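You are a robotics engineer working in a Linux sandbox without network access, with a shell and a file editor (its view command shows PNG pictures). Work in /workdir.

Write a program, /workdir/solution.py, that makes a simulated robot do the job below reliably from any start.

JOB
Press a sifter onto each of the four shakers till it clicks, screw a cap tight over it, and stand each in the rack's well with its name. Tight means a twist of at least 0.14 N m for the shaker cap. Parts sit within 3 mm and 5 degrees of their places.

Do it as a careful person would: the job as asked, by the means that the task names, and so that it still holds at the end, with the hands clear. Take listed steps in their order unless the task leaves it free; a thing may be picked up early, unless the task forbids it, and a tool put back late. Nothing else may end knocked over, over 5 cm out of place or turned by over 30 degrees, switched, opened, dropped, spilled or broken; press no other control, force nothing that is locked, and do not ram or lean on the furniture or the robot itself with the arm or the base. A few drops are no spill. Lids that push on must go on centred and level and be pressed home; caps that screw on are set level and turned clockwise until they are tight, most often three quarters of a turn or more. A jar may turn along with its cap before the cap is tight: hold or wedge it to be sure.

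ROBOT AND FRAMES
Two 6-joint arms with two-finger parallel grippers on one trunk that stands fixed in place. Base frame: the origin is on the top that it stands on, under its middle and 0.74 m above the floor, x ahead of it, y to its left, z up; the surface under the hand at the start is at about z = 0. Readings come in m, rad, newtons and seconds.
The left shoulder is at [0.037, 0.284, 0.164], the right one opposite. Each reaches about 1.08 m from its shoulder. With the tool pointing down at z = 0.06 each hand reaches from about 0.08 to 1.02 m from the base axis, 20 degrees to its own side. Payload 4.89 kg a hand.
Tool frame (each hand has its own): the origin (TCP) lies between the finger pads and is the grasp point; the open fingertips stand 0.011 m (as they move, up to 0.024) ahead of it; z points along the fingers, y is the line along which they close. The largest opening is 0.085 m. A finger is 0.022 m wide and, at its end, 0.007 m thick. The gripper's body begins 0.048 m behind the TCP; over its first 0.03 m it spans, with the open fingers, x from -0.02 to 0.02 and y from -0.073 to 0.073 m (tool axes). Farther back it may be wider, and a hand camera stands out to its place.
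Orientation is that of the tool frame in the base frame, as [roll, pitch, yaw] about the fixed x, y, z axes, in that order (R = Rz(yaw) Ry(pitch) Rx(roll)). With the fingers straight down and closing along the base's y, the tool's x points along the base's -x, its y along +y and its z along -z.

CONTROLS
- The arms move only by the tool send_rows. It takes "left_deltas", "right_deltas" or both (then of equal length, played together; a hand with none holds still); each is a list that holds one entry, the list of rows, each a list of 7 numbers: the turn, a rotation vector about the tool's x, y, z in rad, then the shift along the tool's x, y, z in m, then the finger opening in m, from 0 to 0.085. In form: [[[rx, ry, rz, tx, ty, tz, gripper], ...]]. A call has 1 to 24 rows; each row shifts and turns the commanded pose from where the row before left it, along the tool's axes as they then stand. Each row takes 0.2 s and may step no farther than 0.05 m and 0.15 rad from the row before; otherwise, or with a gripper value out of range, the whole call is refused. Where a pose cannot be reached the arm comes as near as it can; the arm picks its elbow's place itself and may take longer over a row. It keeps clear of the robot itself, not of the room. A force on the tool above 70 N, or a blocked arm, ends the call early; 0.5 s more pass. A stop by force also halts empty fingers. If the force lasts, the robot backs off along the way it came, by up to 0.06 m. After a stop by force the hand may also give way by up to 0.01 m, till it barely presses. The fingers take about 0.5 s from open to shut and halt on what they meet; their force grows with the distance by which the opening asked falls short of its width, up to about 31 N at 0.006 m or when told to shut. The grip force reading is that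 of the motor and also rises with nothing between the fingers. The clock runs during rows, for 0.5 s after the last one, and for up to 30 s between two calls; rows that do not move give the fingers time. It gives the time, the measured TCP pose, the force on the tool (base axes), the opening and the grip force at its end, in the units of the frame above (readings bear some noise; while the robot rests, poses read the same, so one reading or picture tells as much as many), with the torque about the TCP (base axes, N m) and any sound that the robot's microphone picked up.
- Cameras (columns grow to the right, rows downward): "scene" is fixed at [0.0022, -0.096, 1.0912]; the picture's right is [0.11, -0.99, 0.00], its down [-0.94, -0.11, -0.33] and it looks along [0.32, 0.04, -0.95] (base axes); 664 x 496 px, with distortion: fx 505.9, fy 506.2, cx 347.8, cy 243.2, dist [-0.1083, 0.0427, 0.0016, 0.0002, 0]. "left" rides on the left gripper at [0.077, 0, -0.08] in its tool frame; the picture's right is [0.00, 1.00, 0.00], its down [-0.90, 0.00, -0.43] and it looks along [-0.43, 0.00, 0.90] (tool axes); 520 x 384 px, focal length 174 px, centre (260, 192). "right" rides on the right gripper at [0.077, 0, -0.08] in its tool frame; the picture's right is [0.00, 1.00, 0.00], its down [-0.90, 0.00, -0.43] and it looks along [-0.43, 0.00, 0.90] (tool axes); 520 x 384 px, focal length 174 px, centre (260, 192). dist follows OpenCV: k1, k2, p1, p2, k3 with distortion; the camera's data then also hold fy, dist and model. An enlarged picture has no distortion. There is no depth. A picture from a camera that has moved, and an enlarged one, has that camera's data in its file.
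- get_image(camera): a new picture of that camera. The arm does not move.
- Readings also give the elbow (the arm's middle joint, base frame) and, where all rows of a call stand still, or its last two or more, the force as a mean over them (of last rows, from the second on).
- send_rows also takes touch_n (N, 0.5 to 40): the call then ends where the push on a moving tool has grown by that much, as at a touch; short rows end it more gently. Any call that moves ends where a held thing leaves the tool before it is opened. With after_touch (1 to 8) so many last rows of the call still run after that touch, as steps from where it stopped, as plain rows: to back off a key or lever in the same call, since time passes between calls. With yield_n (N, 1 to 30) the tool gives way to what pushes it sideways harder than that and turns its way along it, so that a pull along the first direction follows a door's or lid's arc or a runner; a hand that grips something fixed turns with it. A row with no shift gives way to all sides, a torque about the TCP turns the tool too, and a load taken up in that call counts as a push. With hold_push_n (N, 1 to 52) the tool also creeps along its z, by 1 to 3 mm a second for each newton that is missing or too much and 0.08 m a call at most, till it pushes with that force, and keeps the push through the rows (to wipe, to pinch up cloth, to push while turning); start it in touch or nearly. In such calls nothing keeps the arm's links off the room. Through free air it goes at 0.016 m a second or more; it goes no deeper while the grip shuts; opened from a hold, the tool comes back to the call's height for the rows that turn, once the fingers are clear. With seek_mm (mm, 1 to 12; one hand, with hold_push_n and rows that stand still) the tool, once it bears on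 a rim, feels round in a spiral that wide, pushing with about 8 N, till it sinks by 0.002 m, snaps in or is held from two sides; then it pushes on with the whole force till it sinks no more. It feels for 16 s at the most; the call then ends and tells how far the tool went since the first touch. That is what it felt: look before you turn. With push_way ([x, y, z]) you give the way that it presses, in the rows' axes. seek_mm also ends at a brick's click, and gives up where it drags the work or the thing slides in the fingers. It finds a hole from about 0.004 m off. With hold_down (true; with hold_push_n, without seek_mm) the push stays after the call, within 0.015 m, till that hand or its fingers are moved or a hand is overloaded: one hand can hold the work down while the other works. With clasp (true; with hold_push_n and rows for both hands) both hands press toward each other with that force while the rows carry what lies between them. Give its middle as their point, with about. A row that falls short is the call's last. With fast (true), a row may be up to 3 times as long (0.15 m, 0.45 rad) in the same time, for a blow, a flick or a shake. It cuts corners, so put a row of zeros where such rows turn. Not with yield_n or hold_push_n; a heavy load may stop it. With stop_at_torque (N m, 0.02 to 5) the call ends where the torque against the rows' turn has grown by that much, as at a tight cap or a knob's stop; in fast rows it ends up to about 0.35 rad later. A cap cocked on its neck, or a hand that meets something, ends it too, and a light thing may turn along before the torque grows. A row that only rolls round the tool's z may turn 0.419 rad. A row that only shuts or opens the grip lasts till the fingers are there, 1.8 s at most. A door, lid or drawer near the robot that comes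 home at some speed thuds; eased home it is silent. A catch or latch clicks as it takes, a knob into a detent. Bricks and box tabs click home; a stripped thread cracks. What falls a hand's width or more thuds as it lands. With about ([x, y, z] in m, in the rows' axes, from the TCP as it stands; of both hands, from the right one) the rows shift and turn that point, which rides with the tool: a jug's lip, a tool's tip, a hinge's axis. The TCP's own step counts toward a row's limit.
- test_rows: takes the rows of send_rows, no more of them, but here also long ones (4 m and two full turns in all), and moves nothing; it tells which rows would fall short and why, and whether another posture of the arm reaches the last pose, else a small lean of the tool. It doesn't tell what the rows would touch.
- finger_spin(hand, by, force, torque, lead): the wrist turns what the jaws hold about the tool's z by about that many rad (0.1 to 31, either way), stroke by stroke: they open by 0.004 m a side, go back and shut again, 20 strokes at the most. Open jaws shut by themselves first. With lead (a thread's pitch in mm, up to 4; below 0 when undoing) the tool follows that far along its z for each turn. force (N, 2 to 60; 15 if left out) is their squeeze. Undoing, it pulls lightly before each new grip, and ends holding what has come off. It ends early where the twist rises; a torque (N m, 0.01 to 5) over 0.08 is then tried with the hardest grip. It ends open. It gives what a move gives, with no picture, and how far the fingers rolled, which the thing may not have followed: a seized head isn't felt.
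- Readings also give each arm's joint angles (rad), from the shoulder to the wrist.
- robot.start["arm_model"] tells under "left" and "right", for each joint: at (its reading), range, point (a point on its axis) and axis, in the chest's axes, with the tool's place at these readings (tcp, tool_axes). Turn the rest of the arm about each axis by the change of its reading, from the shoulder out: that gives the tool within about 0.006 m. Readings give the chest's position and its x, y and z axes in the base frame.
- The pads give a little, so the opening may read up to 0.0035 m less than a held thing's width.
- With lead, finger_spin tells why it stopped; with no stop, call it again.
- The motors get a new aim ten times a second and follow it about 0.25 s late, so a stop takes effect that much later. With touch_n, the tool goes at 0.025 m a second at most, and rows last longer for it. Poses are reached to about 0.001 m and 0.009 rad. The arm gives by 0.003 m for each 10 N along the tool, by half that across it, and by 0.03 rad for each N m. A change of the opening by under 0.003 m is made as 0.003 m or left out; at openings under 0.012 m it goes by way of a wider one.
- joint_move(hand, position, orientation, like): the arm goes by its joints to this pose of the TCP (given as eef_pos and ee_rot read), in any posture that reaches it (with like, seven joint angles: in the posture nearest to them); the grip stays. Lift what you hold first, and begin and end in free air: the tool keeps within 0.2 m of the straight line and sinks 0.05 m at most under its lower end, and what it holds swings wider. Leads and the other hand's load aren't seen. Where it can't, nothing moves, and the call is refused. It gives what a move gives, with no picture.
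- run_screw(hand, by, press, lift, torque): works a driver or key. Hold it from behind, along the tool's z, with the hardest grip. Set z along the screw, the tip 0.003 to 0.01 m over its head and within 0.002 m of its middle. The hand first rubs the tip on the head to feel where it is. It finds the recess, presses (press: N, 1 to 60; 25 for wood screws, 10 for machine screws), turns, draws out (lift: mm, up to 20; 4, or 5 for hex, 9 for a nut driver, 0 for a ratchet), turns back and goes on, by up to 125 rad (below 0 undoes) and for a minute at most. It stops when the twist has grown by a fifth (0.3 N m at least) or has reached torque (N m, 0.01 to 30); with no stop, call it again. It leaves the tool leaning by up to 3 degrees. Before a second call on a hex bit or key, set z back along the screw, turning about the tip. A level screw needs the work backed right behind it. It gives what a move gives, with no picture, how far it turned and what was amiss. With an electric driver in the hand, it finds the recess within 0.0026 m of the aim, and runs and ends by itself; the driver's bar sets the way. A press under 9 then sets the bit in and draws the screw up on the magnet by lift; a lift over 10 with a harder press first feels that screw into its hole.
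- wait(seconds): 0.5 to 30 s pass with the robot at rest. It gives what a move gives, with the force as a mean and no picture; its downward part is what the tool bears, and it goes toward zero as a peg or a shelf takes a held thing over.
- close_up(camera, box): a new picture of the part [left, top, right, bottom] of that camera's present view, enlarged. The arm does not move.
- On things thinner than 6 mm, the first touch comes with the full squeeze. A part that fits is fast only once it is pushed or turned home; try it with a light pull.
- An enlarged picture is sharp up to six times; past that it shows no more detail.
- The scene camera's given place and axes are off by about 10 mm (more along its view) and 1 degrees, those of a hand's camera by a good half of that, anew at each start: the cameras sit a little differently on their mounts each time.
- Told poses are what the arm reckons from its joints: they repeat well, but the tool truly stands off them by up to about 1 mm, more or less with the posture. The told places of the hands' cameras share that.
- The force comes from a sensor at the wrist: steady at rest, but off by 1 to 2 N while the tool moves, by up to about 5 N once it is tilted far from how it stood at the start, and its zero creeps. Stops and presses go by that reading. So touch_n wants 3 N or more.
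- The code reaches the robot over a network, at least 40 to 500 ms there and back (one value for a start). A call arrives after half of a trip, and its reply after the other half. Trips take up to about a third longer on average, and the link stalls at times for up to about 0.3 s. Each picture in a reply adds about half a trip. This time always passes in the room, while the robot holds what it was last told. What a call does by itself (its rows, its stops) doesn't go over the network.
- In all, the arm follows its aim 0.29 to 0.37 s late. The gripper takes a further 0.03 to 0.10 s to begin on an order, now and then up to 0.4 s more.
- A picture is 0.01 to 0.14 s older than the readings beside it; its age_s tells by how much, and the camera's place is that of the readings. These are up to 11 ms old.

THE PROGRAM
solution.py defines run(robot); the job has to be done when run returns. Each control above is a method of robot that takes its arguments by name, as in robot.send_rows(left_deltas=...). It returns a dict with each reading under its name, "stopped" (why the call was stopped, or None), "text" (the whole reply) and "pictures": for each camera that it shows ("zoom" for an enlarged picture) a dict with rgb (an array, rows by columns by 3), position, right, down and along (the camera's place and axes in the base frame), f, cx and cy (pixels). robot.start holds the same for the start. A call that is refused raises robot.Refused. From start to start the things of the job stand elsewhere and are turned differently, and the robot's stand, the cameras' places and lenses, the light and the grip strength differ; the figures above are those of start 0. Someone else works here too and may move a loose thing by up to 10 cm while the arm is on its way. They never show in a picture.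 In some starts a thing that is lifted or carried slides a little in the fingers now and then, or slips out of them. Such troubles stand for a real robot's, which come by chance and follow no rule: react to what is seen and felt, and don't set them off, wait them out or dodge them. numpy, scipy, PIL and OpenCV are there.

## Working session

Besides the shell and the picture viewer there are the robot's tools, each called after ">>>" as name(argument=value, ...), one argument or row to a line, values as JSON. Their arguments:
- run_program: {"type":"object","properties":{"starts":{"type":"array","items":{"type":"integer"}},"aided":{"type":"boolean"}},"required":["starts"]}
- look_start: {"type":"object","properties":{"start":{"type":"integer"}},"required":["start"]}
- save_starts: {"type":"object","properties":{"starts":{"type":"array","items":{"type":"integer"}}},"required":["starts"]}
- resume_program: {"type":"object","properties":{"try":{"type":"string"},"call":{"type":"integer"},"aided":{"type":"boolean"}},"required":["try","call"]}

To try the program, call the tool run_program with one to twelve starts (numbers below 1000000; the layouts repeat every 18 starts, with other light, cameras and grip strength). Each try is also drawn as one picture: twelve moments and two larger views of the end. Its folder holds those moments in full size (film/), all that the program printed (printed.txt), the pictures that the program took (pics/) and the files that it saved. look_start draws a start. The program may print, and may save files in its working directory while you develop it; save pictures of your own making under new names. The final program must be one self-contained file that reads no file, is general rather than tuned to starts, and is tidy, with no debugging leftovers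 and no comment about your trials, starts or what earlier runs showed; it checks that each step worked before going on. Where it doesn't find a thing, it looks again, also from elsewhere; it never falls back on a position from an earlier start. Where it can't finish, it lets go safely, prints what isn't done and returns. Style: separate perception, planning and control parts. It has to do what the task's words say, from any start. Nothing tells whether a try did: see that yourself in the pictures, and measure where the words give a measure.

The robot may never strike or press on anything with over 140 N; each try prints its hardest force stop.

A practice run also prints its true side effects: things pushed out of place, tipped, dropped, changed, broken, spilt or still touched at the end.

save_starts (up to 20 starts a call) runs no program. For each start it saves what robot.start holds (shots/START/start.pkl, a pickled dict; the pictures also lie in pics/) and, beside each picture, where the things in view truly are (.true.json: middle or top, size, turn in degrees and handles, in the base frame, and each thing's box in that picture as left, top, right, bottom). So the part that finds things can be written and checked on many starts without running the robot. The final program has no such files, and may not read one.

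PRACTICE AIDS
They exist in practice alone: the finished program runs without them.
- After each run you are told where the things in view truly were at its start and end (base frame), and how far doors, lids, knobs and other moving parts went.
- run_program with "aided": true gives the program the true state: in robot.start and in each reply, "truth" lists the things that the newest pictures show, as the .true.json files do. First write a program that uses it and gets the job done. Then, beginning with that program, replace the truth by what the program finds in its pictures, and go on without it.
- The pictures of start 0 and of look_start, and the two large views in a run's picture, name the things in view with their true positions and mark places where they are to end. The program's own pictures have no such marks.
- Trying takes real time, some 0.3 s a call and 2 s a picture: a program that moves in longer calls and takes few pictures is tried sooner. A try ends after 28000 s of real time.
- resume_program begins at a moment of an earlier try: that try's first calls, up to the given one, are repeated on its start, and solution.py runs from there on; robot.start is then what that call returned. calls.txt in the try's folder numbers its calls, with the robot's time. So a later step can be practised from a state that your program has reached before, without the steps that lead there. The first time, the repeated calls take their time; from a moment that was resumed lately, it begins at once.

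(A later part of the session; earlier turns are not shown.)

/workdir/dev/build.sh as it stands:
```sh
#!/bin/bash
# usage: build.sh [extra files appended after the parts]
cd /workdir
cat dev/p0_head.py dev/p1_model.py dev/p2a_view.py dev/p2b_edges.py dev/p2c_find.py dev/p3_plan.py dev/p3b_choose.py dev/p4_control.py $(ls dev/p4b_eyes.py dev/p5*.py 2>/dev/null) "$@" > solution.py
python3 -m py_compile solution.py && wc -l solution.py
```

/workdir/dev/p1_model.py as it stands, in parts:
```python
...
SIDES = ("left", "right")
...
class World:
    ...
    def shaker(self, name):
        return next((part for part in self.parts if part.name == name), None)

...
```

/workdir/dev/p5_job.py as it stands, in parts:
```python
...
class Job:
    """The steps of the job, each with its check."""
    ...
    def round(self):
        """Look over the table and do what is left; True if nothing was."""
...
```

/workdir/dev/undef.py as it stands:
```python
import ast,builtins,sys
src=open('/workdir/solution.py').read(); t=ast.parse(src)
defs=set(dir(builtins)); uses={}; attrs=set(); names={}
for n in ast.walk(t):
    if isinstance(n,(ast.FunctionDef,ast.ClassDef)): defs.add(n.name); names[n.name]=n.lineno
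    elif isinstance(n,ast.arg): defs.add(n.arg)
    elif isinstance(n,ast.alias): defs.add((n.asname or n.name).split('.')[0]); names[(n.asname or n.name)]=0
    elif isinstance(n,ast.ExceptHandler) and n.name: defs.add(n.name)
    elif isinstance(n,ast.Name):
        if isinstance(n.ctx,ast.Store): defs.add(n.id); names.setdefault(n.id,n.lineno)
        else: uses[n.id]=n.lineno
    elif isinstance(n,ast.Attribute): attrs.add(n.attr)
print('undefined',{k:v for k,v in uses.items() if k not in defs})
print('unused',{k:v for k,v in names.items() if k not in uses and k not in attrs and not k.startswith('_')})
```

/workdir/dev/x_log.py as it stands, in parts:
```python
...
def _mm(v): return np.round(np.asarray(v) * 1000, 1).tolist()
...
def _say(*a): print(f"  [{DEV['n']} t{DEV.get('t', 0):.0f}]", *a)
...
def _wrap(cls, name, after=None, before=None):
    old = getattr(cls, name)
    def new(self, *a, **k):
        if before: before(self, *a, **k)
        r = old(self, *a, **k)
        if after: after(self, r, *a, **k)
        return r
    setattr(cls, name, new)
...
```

```bash
cd /workdir; dev/build.sh dev/x_log.py; python3 dev/undef.py; sed -n 55,66p runs/023_start43/calls.txt | cut -c1-200; sed -n 1,40p runs/023_start43/log.txt | cut -c1-220
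```

```text
2544 solution.py
undefined {}
unused {}
55 110.0 s send_rows
56 110.1 s close_up
57 112.3 s send_rows
58 115.8 s send_rows
59 117.5 s send_rows
60 119.2 s send_rows
61 120.5 s send_rows
62 121.3 s send_rows
63 123.4 s send_rows
64 123.5 s close_up
65 123.6 s close_up
66 125.4 s send_rows
  [0 t0] == round
  [53 t86] cal [6.4, -0.6, 11.4] [-0.36, 0.17, 0.16] misfit 0.3 13
  [53 t86] cal [-1.0, 2.2, 2.8] [0.1, 0.19, -0.39] misfit 0.2 13
  [53 t86] survey True  16 boards 2 table 0.72 0.68 cay(0.449,0.098) pep(0.526,0.405) gar(0.539,-0.260) sal(0.511,-0.296) cap(0.229,0.324) cap(0.243,-0.040) cap(0.254,0.051) cap(0.291,-0.373) sif(0.444,-0.244) sif(0.121,
  [53 t86] == assemble pepper shaker
  [56 t110] sees pepper shaker s0.52 [525.2, 404.0, 50.0] shift 1.2 err [0.2, 0.0, 0.0] tilt 0.0/0
  [59 t118] seize left pepper shaker gap 0.0439 gf 39.5 lean 0.00
  [60 t119] ! stopped in row 5 (left hand): the held thing left the tool; the commanded pose is now the measured one
Looking again: the pepper shaker slipped out of the left hand.
  [60 t119] == round
  [87 t142] survey False  16 boards 2 table 0.72 0.68 cay(0.450,0.098) gar(0.539,-0.260) sal(0.511,-0.296) cap(0.229,0.324) cap(0.243,-0.040) cap(0.254,0.051) cap(0.291,-0.373) sif(0.444,-0.244) sif(0.121,0.229) sif(0.45
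  [117 t194] survey True  30 boards 2 table 0.73 0.68 cay(0.449,0.098) sal(0.511,-0.296) gar(0.539,-0.260) pepL(0.723,0.362) cap(0.229,0.324) cap(0.242,-0.040) cap(0.253,0.051) cap(0.291,-0.374) sif(0.444,-0.244) sif(0.1
  [117 t194] == assemble salt shaker
  [119 t219] sees salt shaker s0.41 [511.2, -296.1, 50.0] shift 0.3 err [1.2, -1.1, 0.0] tilt 0.0/0
  [122 t227] seize right salt shaker gap 0.0439 gf 39.6 lean 0.00
  [125 t232] held salt shaker s0.44 at [0.2, -0.3, 15.0] moved [0.4, -0.3, -0.0] lean [-0.1, -0.1] err [0.2, 0.8, -0.6] tilt 0.4/0
  [128 t242] touch True salt shaker foot [149.6, -75.0, -0.1] F [0.1, 0.7, -0.4]
  [130 t244] == press_sifter salt
  [133 t252] sees sifter s0.73 [408.0, 503.4, 5.0] shift 0.3 err [0.0, -0.6, -0.0] tilt 0.0/0
Looking again: the left hand missed the sifter.
  [139 t263] == round
  [167 t288] survey False  16 boards 2 table 0.72 0.68 cay(0.450,0.098) gar(0.539,-0.260) sal(0.149,-0.076) cap(0.229,0.324) cap(0.243,-0.040) cap(0.254,0.051) cap(0.291,-0.374) sif(0.444,-0.244) sif(0.121,0.229) sif(0.4
  [197 t338] survey True  30 boards 2 table 0.73 0.68 cay(0.449,0.098) gar(0.539,-0.260) pepL(0.726,0.361) sal(0.150,-0.076) cap(0.229,0.324) cap(0.243,-0.040) cap(0.254,0.051) cap(0.291,-0.374) sif(0.121,0.229) sif(0.44
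  [197 t338] == assemble salt shaker
  [197 t338] == press_sifter salt
  [199 t362] sees sifter s0.73 [463.2, 487.4, 5.0] shift 0.4 err [0.2, 0.4, -0.0] tilt 0.0/0
  [204 t371] seize left sifter gap 0.038 gf 40.0 lean 0.01
  [206 t373] held sifter s0.44 at [-0.7, -0.1, 20.1] moved [-0.3, -0.1, -0.0] lean [-0.6, -0.0] err [-0.0, -0.1, -0.2] tilt 0.4/0
  [208 t378] sees salt shaker s0.48 [149.3, -75.5, 40.0] shift 0.5 err [0.3, -0.5, 0.0] tilt 0.0/0
  [209 t378] held sifter s0.44 at [-0.8, 0.0, 20.1] moved [-0.2, 0.2, 0.0] lean [-0.7, -0.0] err [0.3, 0.1, 0.3] tilt 0.4/0
  [211 t382] bring [149.3, -75.5, 83.0] left [-0.0, 0.1, -0.3] calls 2 tilt 0.2 W [[0.0, 0.5, 0.0], [-0.07, 0.02, -0.02]]
  [212 t385] touch True sifter foot [149.4, -75.4, 73.3] F [-0.8, 0.6, 1.2]
  [217 t390] ! heard: snap
  [219 t392] press True F [-0.8, 1.1, 8.1] tcp 97.2
  [221 t395] == start_cap salt
  [223 t401] sees cap s0.58 [252.9, 52.5, 11.5] shift 1.3 err [-0.1, 0.5, -0.5] tilt 0.0/0
  [229 t413] seize left cap gap 0.0445 gf 39.5 lean 0.00
  [231 t414] held cap s0.60 at [-0.0, -0.0, 13.6] moved [-0.1, -0.0, -0.1] lean [0.6, 0.0] err [-0.3, 0.6, -0.5] tilt 0.7/0
  [234 t423] sees salt shaker s0.60 [149.3, -75.8, 40.0] shift 0.3 err [0.3, 0.2, 0.0] tilt 0.0/0
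  [235 t423] held cap s0.65 at [0.3, 0.1, 13.6] moved [0.4, 0.1, -0.0] lean [0.7, 0.0] err [0.3, -0.1, 0.1] tilt 0.7/0
```

```bash
cd /workdir; sed -n 68,102p dev/p3b_choose.py; cat dev/t_roll.py
```

```text
    poses, costs = [], []
    for lean, toward, yaw in itertools.product((0.3, 0.5, 0.7, 0.9), YAWS[::3], YAWS[::3]):
        axes = turn(UP * math.atan2(way[1], way[0])) @ turn(heading(toward) * lean) @ pointing_down(yaw)
        depths = corners @ axes.T @ (0.2 * way - UP)
        poses.append(frame(axes, top - axes @ corners[depths > depths.max() - 0.0005].mean(0)))
        costs.append(lean + abs(math.sin(2 * yaw)) + abs(math.sin(2 * toward)))
    return np.array(poses), np.array(costs)


def standing_poses(held, foot, yaws=YAWS):
    """Tool poses that hold a part upright with its foot at a point."""
    level = aligning(held.axis, UP)
    return np.array([frame(turn(UP * yaw) @ level, foot - turn(UP * yaw) @ level @ held.foot) for yaw in yaws])


def posing(pose, held, goal):
    """The tool pose nearest to a given one that brings the held part to where the goal is."""
    rotation = aligning(pose[:3, :3] @ held.axis, goal.axis) @ pose[:3, :3]
    return frame(rotation, goal.centre - rotation @ held.centre)


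def lying_poses(held, ground):
    """Tool poses that hold a part on its side over a point of the ground, with the fingers closing level."""
    flat = unit(held.axis * [1, 0, 1])
    down = np.cross(flat, [0, 1, 0]) * np.sign(np.cross(flat, [0, 1, 0])[2])
    level = aligning(down, -UP)
    centre = ground + UP * held.radius
    return np.array([frame(turn(UP * yaw) @ level, centre - turn(UP * yaw) @ level @ held.centre) for yaw in YAWS])


def sparing_fingers(poses, held, ground):
    """The poses, raised a little where the fingertips would meet the ground before a sifter or cap does."""
    hand = hand_spheres(2 * held.radius)
    lowest = np.min(carried(poses, hand)[0, :, 2] - hand[:, 3])
    rise = 0.0 if held.kind == "shaker" else np.clip(ground + 0.001 - lowest, 0, 0.015)
# Monte Carlo: a jar rolls from a random place till it meets something; can it be recovered?
exec(open('dev/lab.py').read())
from multiprocessing import Pool
def job(seed):
    rng=np.random.default_rng(seed); n=18+seed%18; W=true_world(dirof(n) if n not in (19,24) else dirof(n-18)); P=Planner(KIN,W); C=Chooser(P)
    jars=W.of_kind('shaker'); jar=jars[rng.integers(len(jars))]; W.replace(jar,None)
    if rng.random()<.5: W.parts=[p for p in W.parts if rng.random()<.5]
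    st=[C.parked(s) for s in SIDES]; far,left=W.far,W.left
    for _ in range(200):
        c=(jar.centre if rng.random()<.6 else WORK_SPOT)*[1,1,0]+.04*heading(rng.uniform(0,7)); a=rng.uniform(0,7)
        p=Part('shaker',c+UP*(.022+W.ground(c)),heading(a),jar.name,[(),('sifter',),('sifter','cap')][rng.integers(3)])
        if P.fits(p,[]): break
    W.far+=.01; W.left+=.01; way=heading(a+math.pi/2); hit='free'
    for k in range(int(rng.uniform(0,.4)/.002)):
        c=p.centre*[1,1,0]+way*.002; g=W.ground(c)
        if g<W.ground(p.centre): c+=way*.02
        q=replace(p,centre=c+UP*(.022+min(g,W.ground(p.centre)))); s=q.spheres()
        if (s[:,:2]+s[:,3:]).max(0)[0]>far+.03 or (s[:,:2]+s[:,3:]).max(0)[1]>left+.025: 
            hit='wall'; ax=np.array([0,1.,0]) if (s[:,0]+s[:,3]).max()>far+.03 else np.array([1.,0,0])
            if abs(p.axis@ax)>.7 and rng.random()<.6:
                c=p.centre.copy(); c[int(ax[0])]=(far+.008,left+.003)[int(ax[0])]; q=replace(p,centre=c,axis=ax*np.sign(p.axis@ax)); p=q if P.fits(q,[]) else p
            break
        if not W.on_table(q.centre): return (seed,'off','off',p.centre.round(2).tolist())
        if not P.fits(q,[]): hit='thing'; break
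        p=q
    W.replace(None,p); W.push_back_walls(); p0=p; t=time.time(); log=''
    for k in range(8):
        if C.grasp(p,st): return (seed,hit,'ok'+log,p0.centre.round(2).tolist(),round(time.time()-t))
        if r:=C.rolling(p,st): q=p.moved(frame(position=r[0]*STROKE/2)); W.replace(p,q); p=q; log+='r'; continue
        near=sorted((o for o in W.parts if o is not p and np.linalg.norm(o.centre-p.centre)<.2),key=lambda o:np.linalg.norm(o.centre-p.centre))
        o=next((o for o in near if C.grasp(o,st)),None)
        if not o: break
        W.replace(o,None); log+='m'
    return (seed,hit,'FAIL'+log,p.centre.round(3).tolist(),p.axis[:2].round(2).tolist(),round(time.time()-t),len(p.fitted),W.rack.outside(p.centre).round(3),W.leaflet[0].distance(p.centre).round(3))
if __name__=='__main__':
    with Pool(2) as Q: R=Q.map(job,range(int(sys.argv[1]),int(sys.argv[2])),1)
    print(collections.Counter((r[1],r[2]) for r in R))
    for r in R:
        if r[2].startswith('FAIL'): print(*r)
```

```bash
cd /workdir; cat > dev/x_first.py <<'EOF'

# dev: lying shakers first, stop after it stands
Job.urgency = lambda s, shaker: not shaker.lying
_wrap(Handling, "roll", lambda s, r, shaker, way, plan: _say("ROLLED", plan.side, _mm(shaker.centre), "->", _mm(r.centre), way.round(2).tolist()))
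def _stop(s, name): raise SystemError("stop")
Job.press_sifter = _stop
EOF
cat dev/build.sh; cat dev/x_log.py dev/x_first.py > dev/x_tmp.py; dev/build.sh dev/x_tmp.py
```

```text
#!/bin/bash
# usage: build.sh [extra files appended after the parts]
cd /workdir
cat dev/p0_head.py dev/p1_model.py dev/p2a_view.py dev/p2b_edges.py dev/p2c_find.py dev/p3_plan.py dev/p3b_choose.py dev/p4_control.py $(ls dev/p4b_eyes.py dev/p5*.py 2>/dev/null) "$@" > solution.py
python3 -m py_compile solution.py && wc -l solution.py
2550 solution.py
```

>>> resume_program(
  try="023_start43",
  call=63,
  aided=true,
)

```text
start 43: the program crashed; ended at 123 s after 0 calls; force stops 0; side effects: none; picture: runs/024_start43/film.png
truly, at the start (base frame, m): shaker rack middle [0.352, 0.022, 0.014], turned -86.0 degrees; salt shaker middle [0.51, -0.295, 0.05], turned 1.0 degrees; pepper shaker middle [0.525, 0.404, 0.05], turned 120.0 degrees; garlic shaker middle [0.538, -0.259, 0.04], turned -99.0 degrees; cayenne shaker middle [0.449, 0.098, 0.04], turned -166.0 degrees; sifter middle [0.456, -0.135, 0.015], turned -136.0 degrees; shaker cap middle [0.29, -0.373, 0.022], turned -20.0 degrees; sifter middle [0.121, 0.229, 0.005], turned -93.0 degrees; shaker cap middle [0.253, 0.052, 0.012], turned 162.0 degrees; sifter middle [0.444, -0.243, 0.015], turned -102.0 degrees; shaker cap middle [0.242, -0.039, 0.012], turned 41.0 degrees; sifter middle [0.408, 0.504, 0.005], turned 85.0 degrees; shaker cap middle [0.229, 0.324, 0.022], turned 55.0 degrees; leaflet middle [0.609, 0.008, 0.133], turned -88.0 degrees; green board middle [0.358, -0.273, 0.005], turned -83.0 degrees
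truly, at the end (base frame, m): shaker rack middle [0.352, 0.022, 0.014], turned -86.0 degrees; salt shaker middle [0.51, -0.295, 0.05], turned 1.0 degrees; pepper shaker middle [0.727, 0.361, 0.022], turned -2.0 degrees; garlic shaker middle [0.538, -0.259, 0.04], turned -99.0 degrees; cayenne shaker middle [0.449, 0.098, 0.04], turned -166.0 degrees; sifter middle [0.456, -0.135, 0.015], turned -136.0 degrees; shaker cap middle [0.29, -0.373, 0.022], turned -20.0 degrees; sifter middle [0.121, 0.229, 0.005], turned -93.0 degrees; shaker cap middle [0.253, 0.052, 0.012], turned 162.0 degrees; sifter middle [0.444, -0.243, 0.015], turned -102.0 degrees; shaker cap middle [0.242, -0.039, 0.012], turned 41.0 degrees; sifter middle [0.408, 0.504, 0.005], turned 85.0 degrees; shaker cap middle [0.229, 0.324, 0.022], turned 55.0 degrees; green board middle [0.369, 0.338, 0.005], turned -103.0 degrees; green board middle [0.358, -0.273, 0.005], turned -83.0 degrees
Traceback (most recent call last):
  File "solution.py", line 2537, in run
    job = Job(robot)
  File "solution.py", line 2255, in __init__
    self.eyes = Eyes(self.link, self.mover)
                ~~~~^^^^^^^^^^^^^^^^^^^^^^^
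  File "solution.py", line 1912, in __init__
    self.first = {side: (View(link.last["pictures"][side], self.cameras[side], self.body()), arm.pose)
                              ~~~~~~~~~~~~~~~~~~~~~^^^^^^
KeyError: 'left'
```

```bash
cd /workdir; cat > dev/x_resume.py <<'EOF'

# dev: give a resumed start its pictures
_run0 = run
def run(robot):
    for s in SIDES:
        robot.start["pictures"][s] = robot.get_image(camera=s)["pictures"][s]
    _run0(robot)
EOF
cat dev/x_log.py dev/x_first.py dev/x_resume.py > dev/x_tmp.py; dev/build.sh dev/x_tmp.py
```

```text
2557 solution.py
```

>>> resume_program(
  try="023_start43",
  call=63,
  aided=true,
)

```text
start 43: the program ran to its end; ended at 413 s after 141 calls; force stops 0; side effects: none; picture: runs/025_start43/film.png
truly, at the start (base frame, m): shaker rack middle [0.352, 0.022, 0.014], turned -86.0 degrees; salt shaker middle [0.51, -0.295, 0.05], turned 1.0 degrees; pepper shaker middle [0.525, 0.404, 0.05], turned 120.0 degrees; garlic shaker middle [0.538, -0.259, 0.04], turned -99.0 degrees; cayenne shaker middle [0.449, 0.098, 0.04], turned -166.0 degrees; sifter middle [0.456, -0.135, 0.015], turned -136.0 degrees; shaker cap middle [0.29, -0.373, 0.022], turned -20.0 degrees; sifter middle [0.121, 0.229, 0.005], turned -93.0 degrees; shaker cap middle [0.253, 0.052, 0.012], turned 162.0 degrees; sifter middle [0.444, -0.243, 0.015], turned -102.0 degrees; shaker cap middle [0.242, -0.039, 0.012], turned 41.0 degrees; sifter middle [0.408, 0.504, 0.005], turned 85.0 degrees; shaker cap middle [0.229, 0.324, 0.022], turned 55.0 degrees; leaflet middle [0.609, 0.008, 0.133], turned -88.0 degrees; green board middle [0.358, -0.273, 0.005], turned -83.0 degrees
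truly, at the end (base frame, m): shaker rack middle [0.352, 0.022, 0.014], turned -86.0 degrees; salt shaker middle [0.51, -0.295, 0.05], turned 1.0 degrees; pepper shaker middle [0.149, -0.075, 0.04], turned -113.0 degrees; garlic shaker middle [0.538, -0.259, 0.04], turned -99.0 degrees; cayenne shaker middle [0.449, 0.098, 0.04], turned -166.0 degrees; sifter middle [0.456, -0.135, 0.015], turned -136.0 degrees; shaker cap middle [0.29, -0.373, 0.022], turned -20.0 degrees; shaker cap middle [0.253, 0.052, 0.012], turned 162.0 degrees; sifter middle [0.444, -0.243, 0.015], turned -102.0 degrees; shaker cap middle [0.242, -0.039, 0.012], turned 41.0 degrees; sifter middle [0.408, 0.504, 0.005], turned 85.0 degrees; shaker cap middle [0.229, 0.324, 0.022], turned 55.0 degrees; green board middle [0.358, -0.273, 0.005], turned -83.0 degrees
Traceback (most recent call last):
  File "solution.py", line 2539, in run
    job.run()
    ~~~~~~~^^
```

```bash
cd /workdir; cut -c1-230 runs/025_start43/log.txt; grep -n "hold_push" runs/025_start43/moves.txt | cut -c1-330
```

```text
  [0 t0] == round
  [50 t205] cal [6.5, -0.8, 11.6] [-0.39, 0.14, 0.21] misfit 0.3 13
  [50 t205] cal [-0.9, 2.5, 2.9] [0.18, 0.17, -0.35] misfit 0.2 13
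  [50 t205] survey False  16 boards 3 table 0.72 0.68 cay(0.449,0.098) gar(0.538,-0.260) sal(0.511,-0.296) cap(0.230,0.324) cap(0.242,-0.040) cap(0.254,0.051) cap(0.291,-0.373) sif(0.444,-0.244) sif(0.121,0.229) sif(0.456,-0.136) 
  [80 t257] survey True  30 boards 2 table 0.73 0.68 cay(0.449,0.098) sal(0.511,-0.296) gar(0.538,-0.260) pepL(0.726,0.361) cap(0.229,0.324) cap(0.242,-0.040) cap(0.254,0.051) cap(0.291,-0.373) sif(0.444,-0.244) sif(0.121,0.229) s
  [80 t257] == assemble pepper shaker
  [83 t280] sees pepper shaker s0.56 [726.5, 360.7, 21.7] shift 0.7 err [-0.5, -0.3, -0.3] tilt 89.4/90
  [85 t287] touch True None F [0.7, 1.4, 1.5]
  [89 t296] sees pepper shaker s0.55 [715.8, 361.2, 21.5] shift 7.3 err [-0.2, 0.2, -0.5] tilt 89.4/90
  [89 t296] ROLLED left [726.0, 360.8, 22.2] -> [715.8, 361.2, 21.5] [-1.0, 0.03, -0.0]
  [91 t298] sees pepper shaker s0.54 [715.8, 360.9, 21.6] shift 0.3 err [-0.2, -0.1, -0.4] tilt 89.4/90
  [93 t306] touch True None F [0.0, 1.6, 1.4]
  [97 t314] sees pepper shaker s0.55 [710.0, 361.2, 21.6] shift 12.2 err [0.0, 0.2, -0.4] tilt 89.5/90
  [97 t314] ROLLED left [715.8, 361.2, 21.5] -> [710.0, 361.2, 21.6] [-1.0, 0.02, -0.0]
  [99 t318] sees pepper shaker s0.54 [710.1, 361.1, 21.5] shift 0.2 err [0.1, 0.1, -0.5] tilt 89.4/90
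  [101 t326] touch True None F [-0.2, 1.2, 1.2]
  [105 t334] sees pepper shaker s0.56 [698.8, 361.4, 21.6] shift 6.7 err [-0.2, -0.6, -0.4] tilt 89.5/90
  [105 t334] ROLLED left [710.0, 361.2, 21.6] -> [698.8, 361.4, 21.6] [-1.0, 0.02, -0.0]
  [107 t339] sees pepper shaker s0.55 [699.0, 361.2, 21.6] shift 0.2 err [-0.0, -0.8, -0.4] tilt 89.3/90
  [113 t352] seize left pepper shaker gap 0.0439 gf 39.9 lean 1.57
  [116 t360] held pepper shaker s0.55 at [-0.3, 0.3, 16.7] moved [-0.2, 0.3, -0.2] lean [-57.3, 0.1] err [-0.9, -0.4, 0.0] tilt 90.0/89
  [119 t370] touch True pepper shaker foot [350.8, -190.7, 32.3] F [-0.2, 0.7, 1.2]
  [124 t381] sees pepper shaker s0.48 [318.1, -212.8, 31.8] shift 4.2 err [0.1, 0.2, -0.2] tilt 89.4/90
  [131 t393] seize left pepper shaker gap 0.0436 gf 39.7 lean 1.20
  [134 t400] held pepper shaker s0.49 at [-0.6, -0.2, 11.1] moved [-0.2, -0.2, 0.9] lean [53.9, -0.1] err [-0.1, 0.4, 0.0] tilt 1.5/2
  [137 t410] touch True pepper shaker foot [149.2, -74.8, 0.0] F [2.9, 1.2, -0.1]
Traceback (most recent call last):
  File "solution.py", line 2539, in run
    job.run()
    ~~~~~~~^^
  File "solution.py", line 2266, in run
    if self.round():
       ~~~~~~~~~~^^
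  File "solution.py", line 2487, in new
    r = old(self, *a, **k)
  File "solution.py", line 2286, in round
    self.assemble(min(waiting, key=self.urgency))
    ~~~~~~~~~~~~~^^^^^^^^^^^^^^^^^^^^^^^^^^^^^^^^
  File "solution.py", line 2487, in new
    r = old(self, *a, **k)
  File "solution.py", line 2332, in assemble
    self.press_sifter(name)
    ~~~~~~~~~~~~~~~~~^^^^^^
  File "solution.py", line 2549, in _stop
    def _stop(s, name): raise SystemError("stop")
                        ^^^^^^^^^^^^^^^^^^^^^^^^^
SystemError: stop

  [139 t413] end pics 50 cpu 57
45:86 292.1 left 20 sum [0.0, 0.0, 0.0, 0.0314, 0.0001, -0.0175] 0.0 {'hold_push_n': 5, 'push_way': [0.4873042584321161, 0.005756876015255244, 0.873213271825658]} -> [0.6894, 0.3699, 0.0587] [-3.136, 0.513, 3.119] [0.2, 1.4, 5.0] [-0.16, 0.08, -0.09] 0.0
51:94 310.5 left 20 sum [0.0, 0.0, 0.0, 0.0316, 0.0002, -0.0172] 0.0 {'hold_push_n': 5, 'push_way': [0.47766941579977457, -0.00035786996567291254, 0.8785395842752847]} -> [0.6762, 0.3706, 0.0547] [-3.142, 0.499, 3.124] [0.1, 0.3, 2.0] [-0.17, 0.16, -0.1] 0.0
57:102 330.1 left 20 sum [0.0, 0.0, 0.0, 0.0316, -0.0002, -0.0172] 0.0 {'hold_push_n': 5, 'push_way': [0.47679063745434597, 0.0005209524832094367, 0.8790167328580207]} -> [0.6705, 0.3708, 0.0577] [-3.142, 0.499, 3.115] [0.5, 1.3, 3.3] [-0.21, 0.11, -0.1] 0.0
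```

```bash
cd /workdir; dev/build.sh dev/x_log.py
```

```text
2544 solution.py
```

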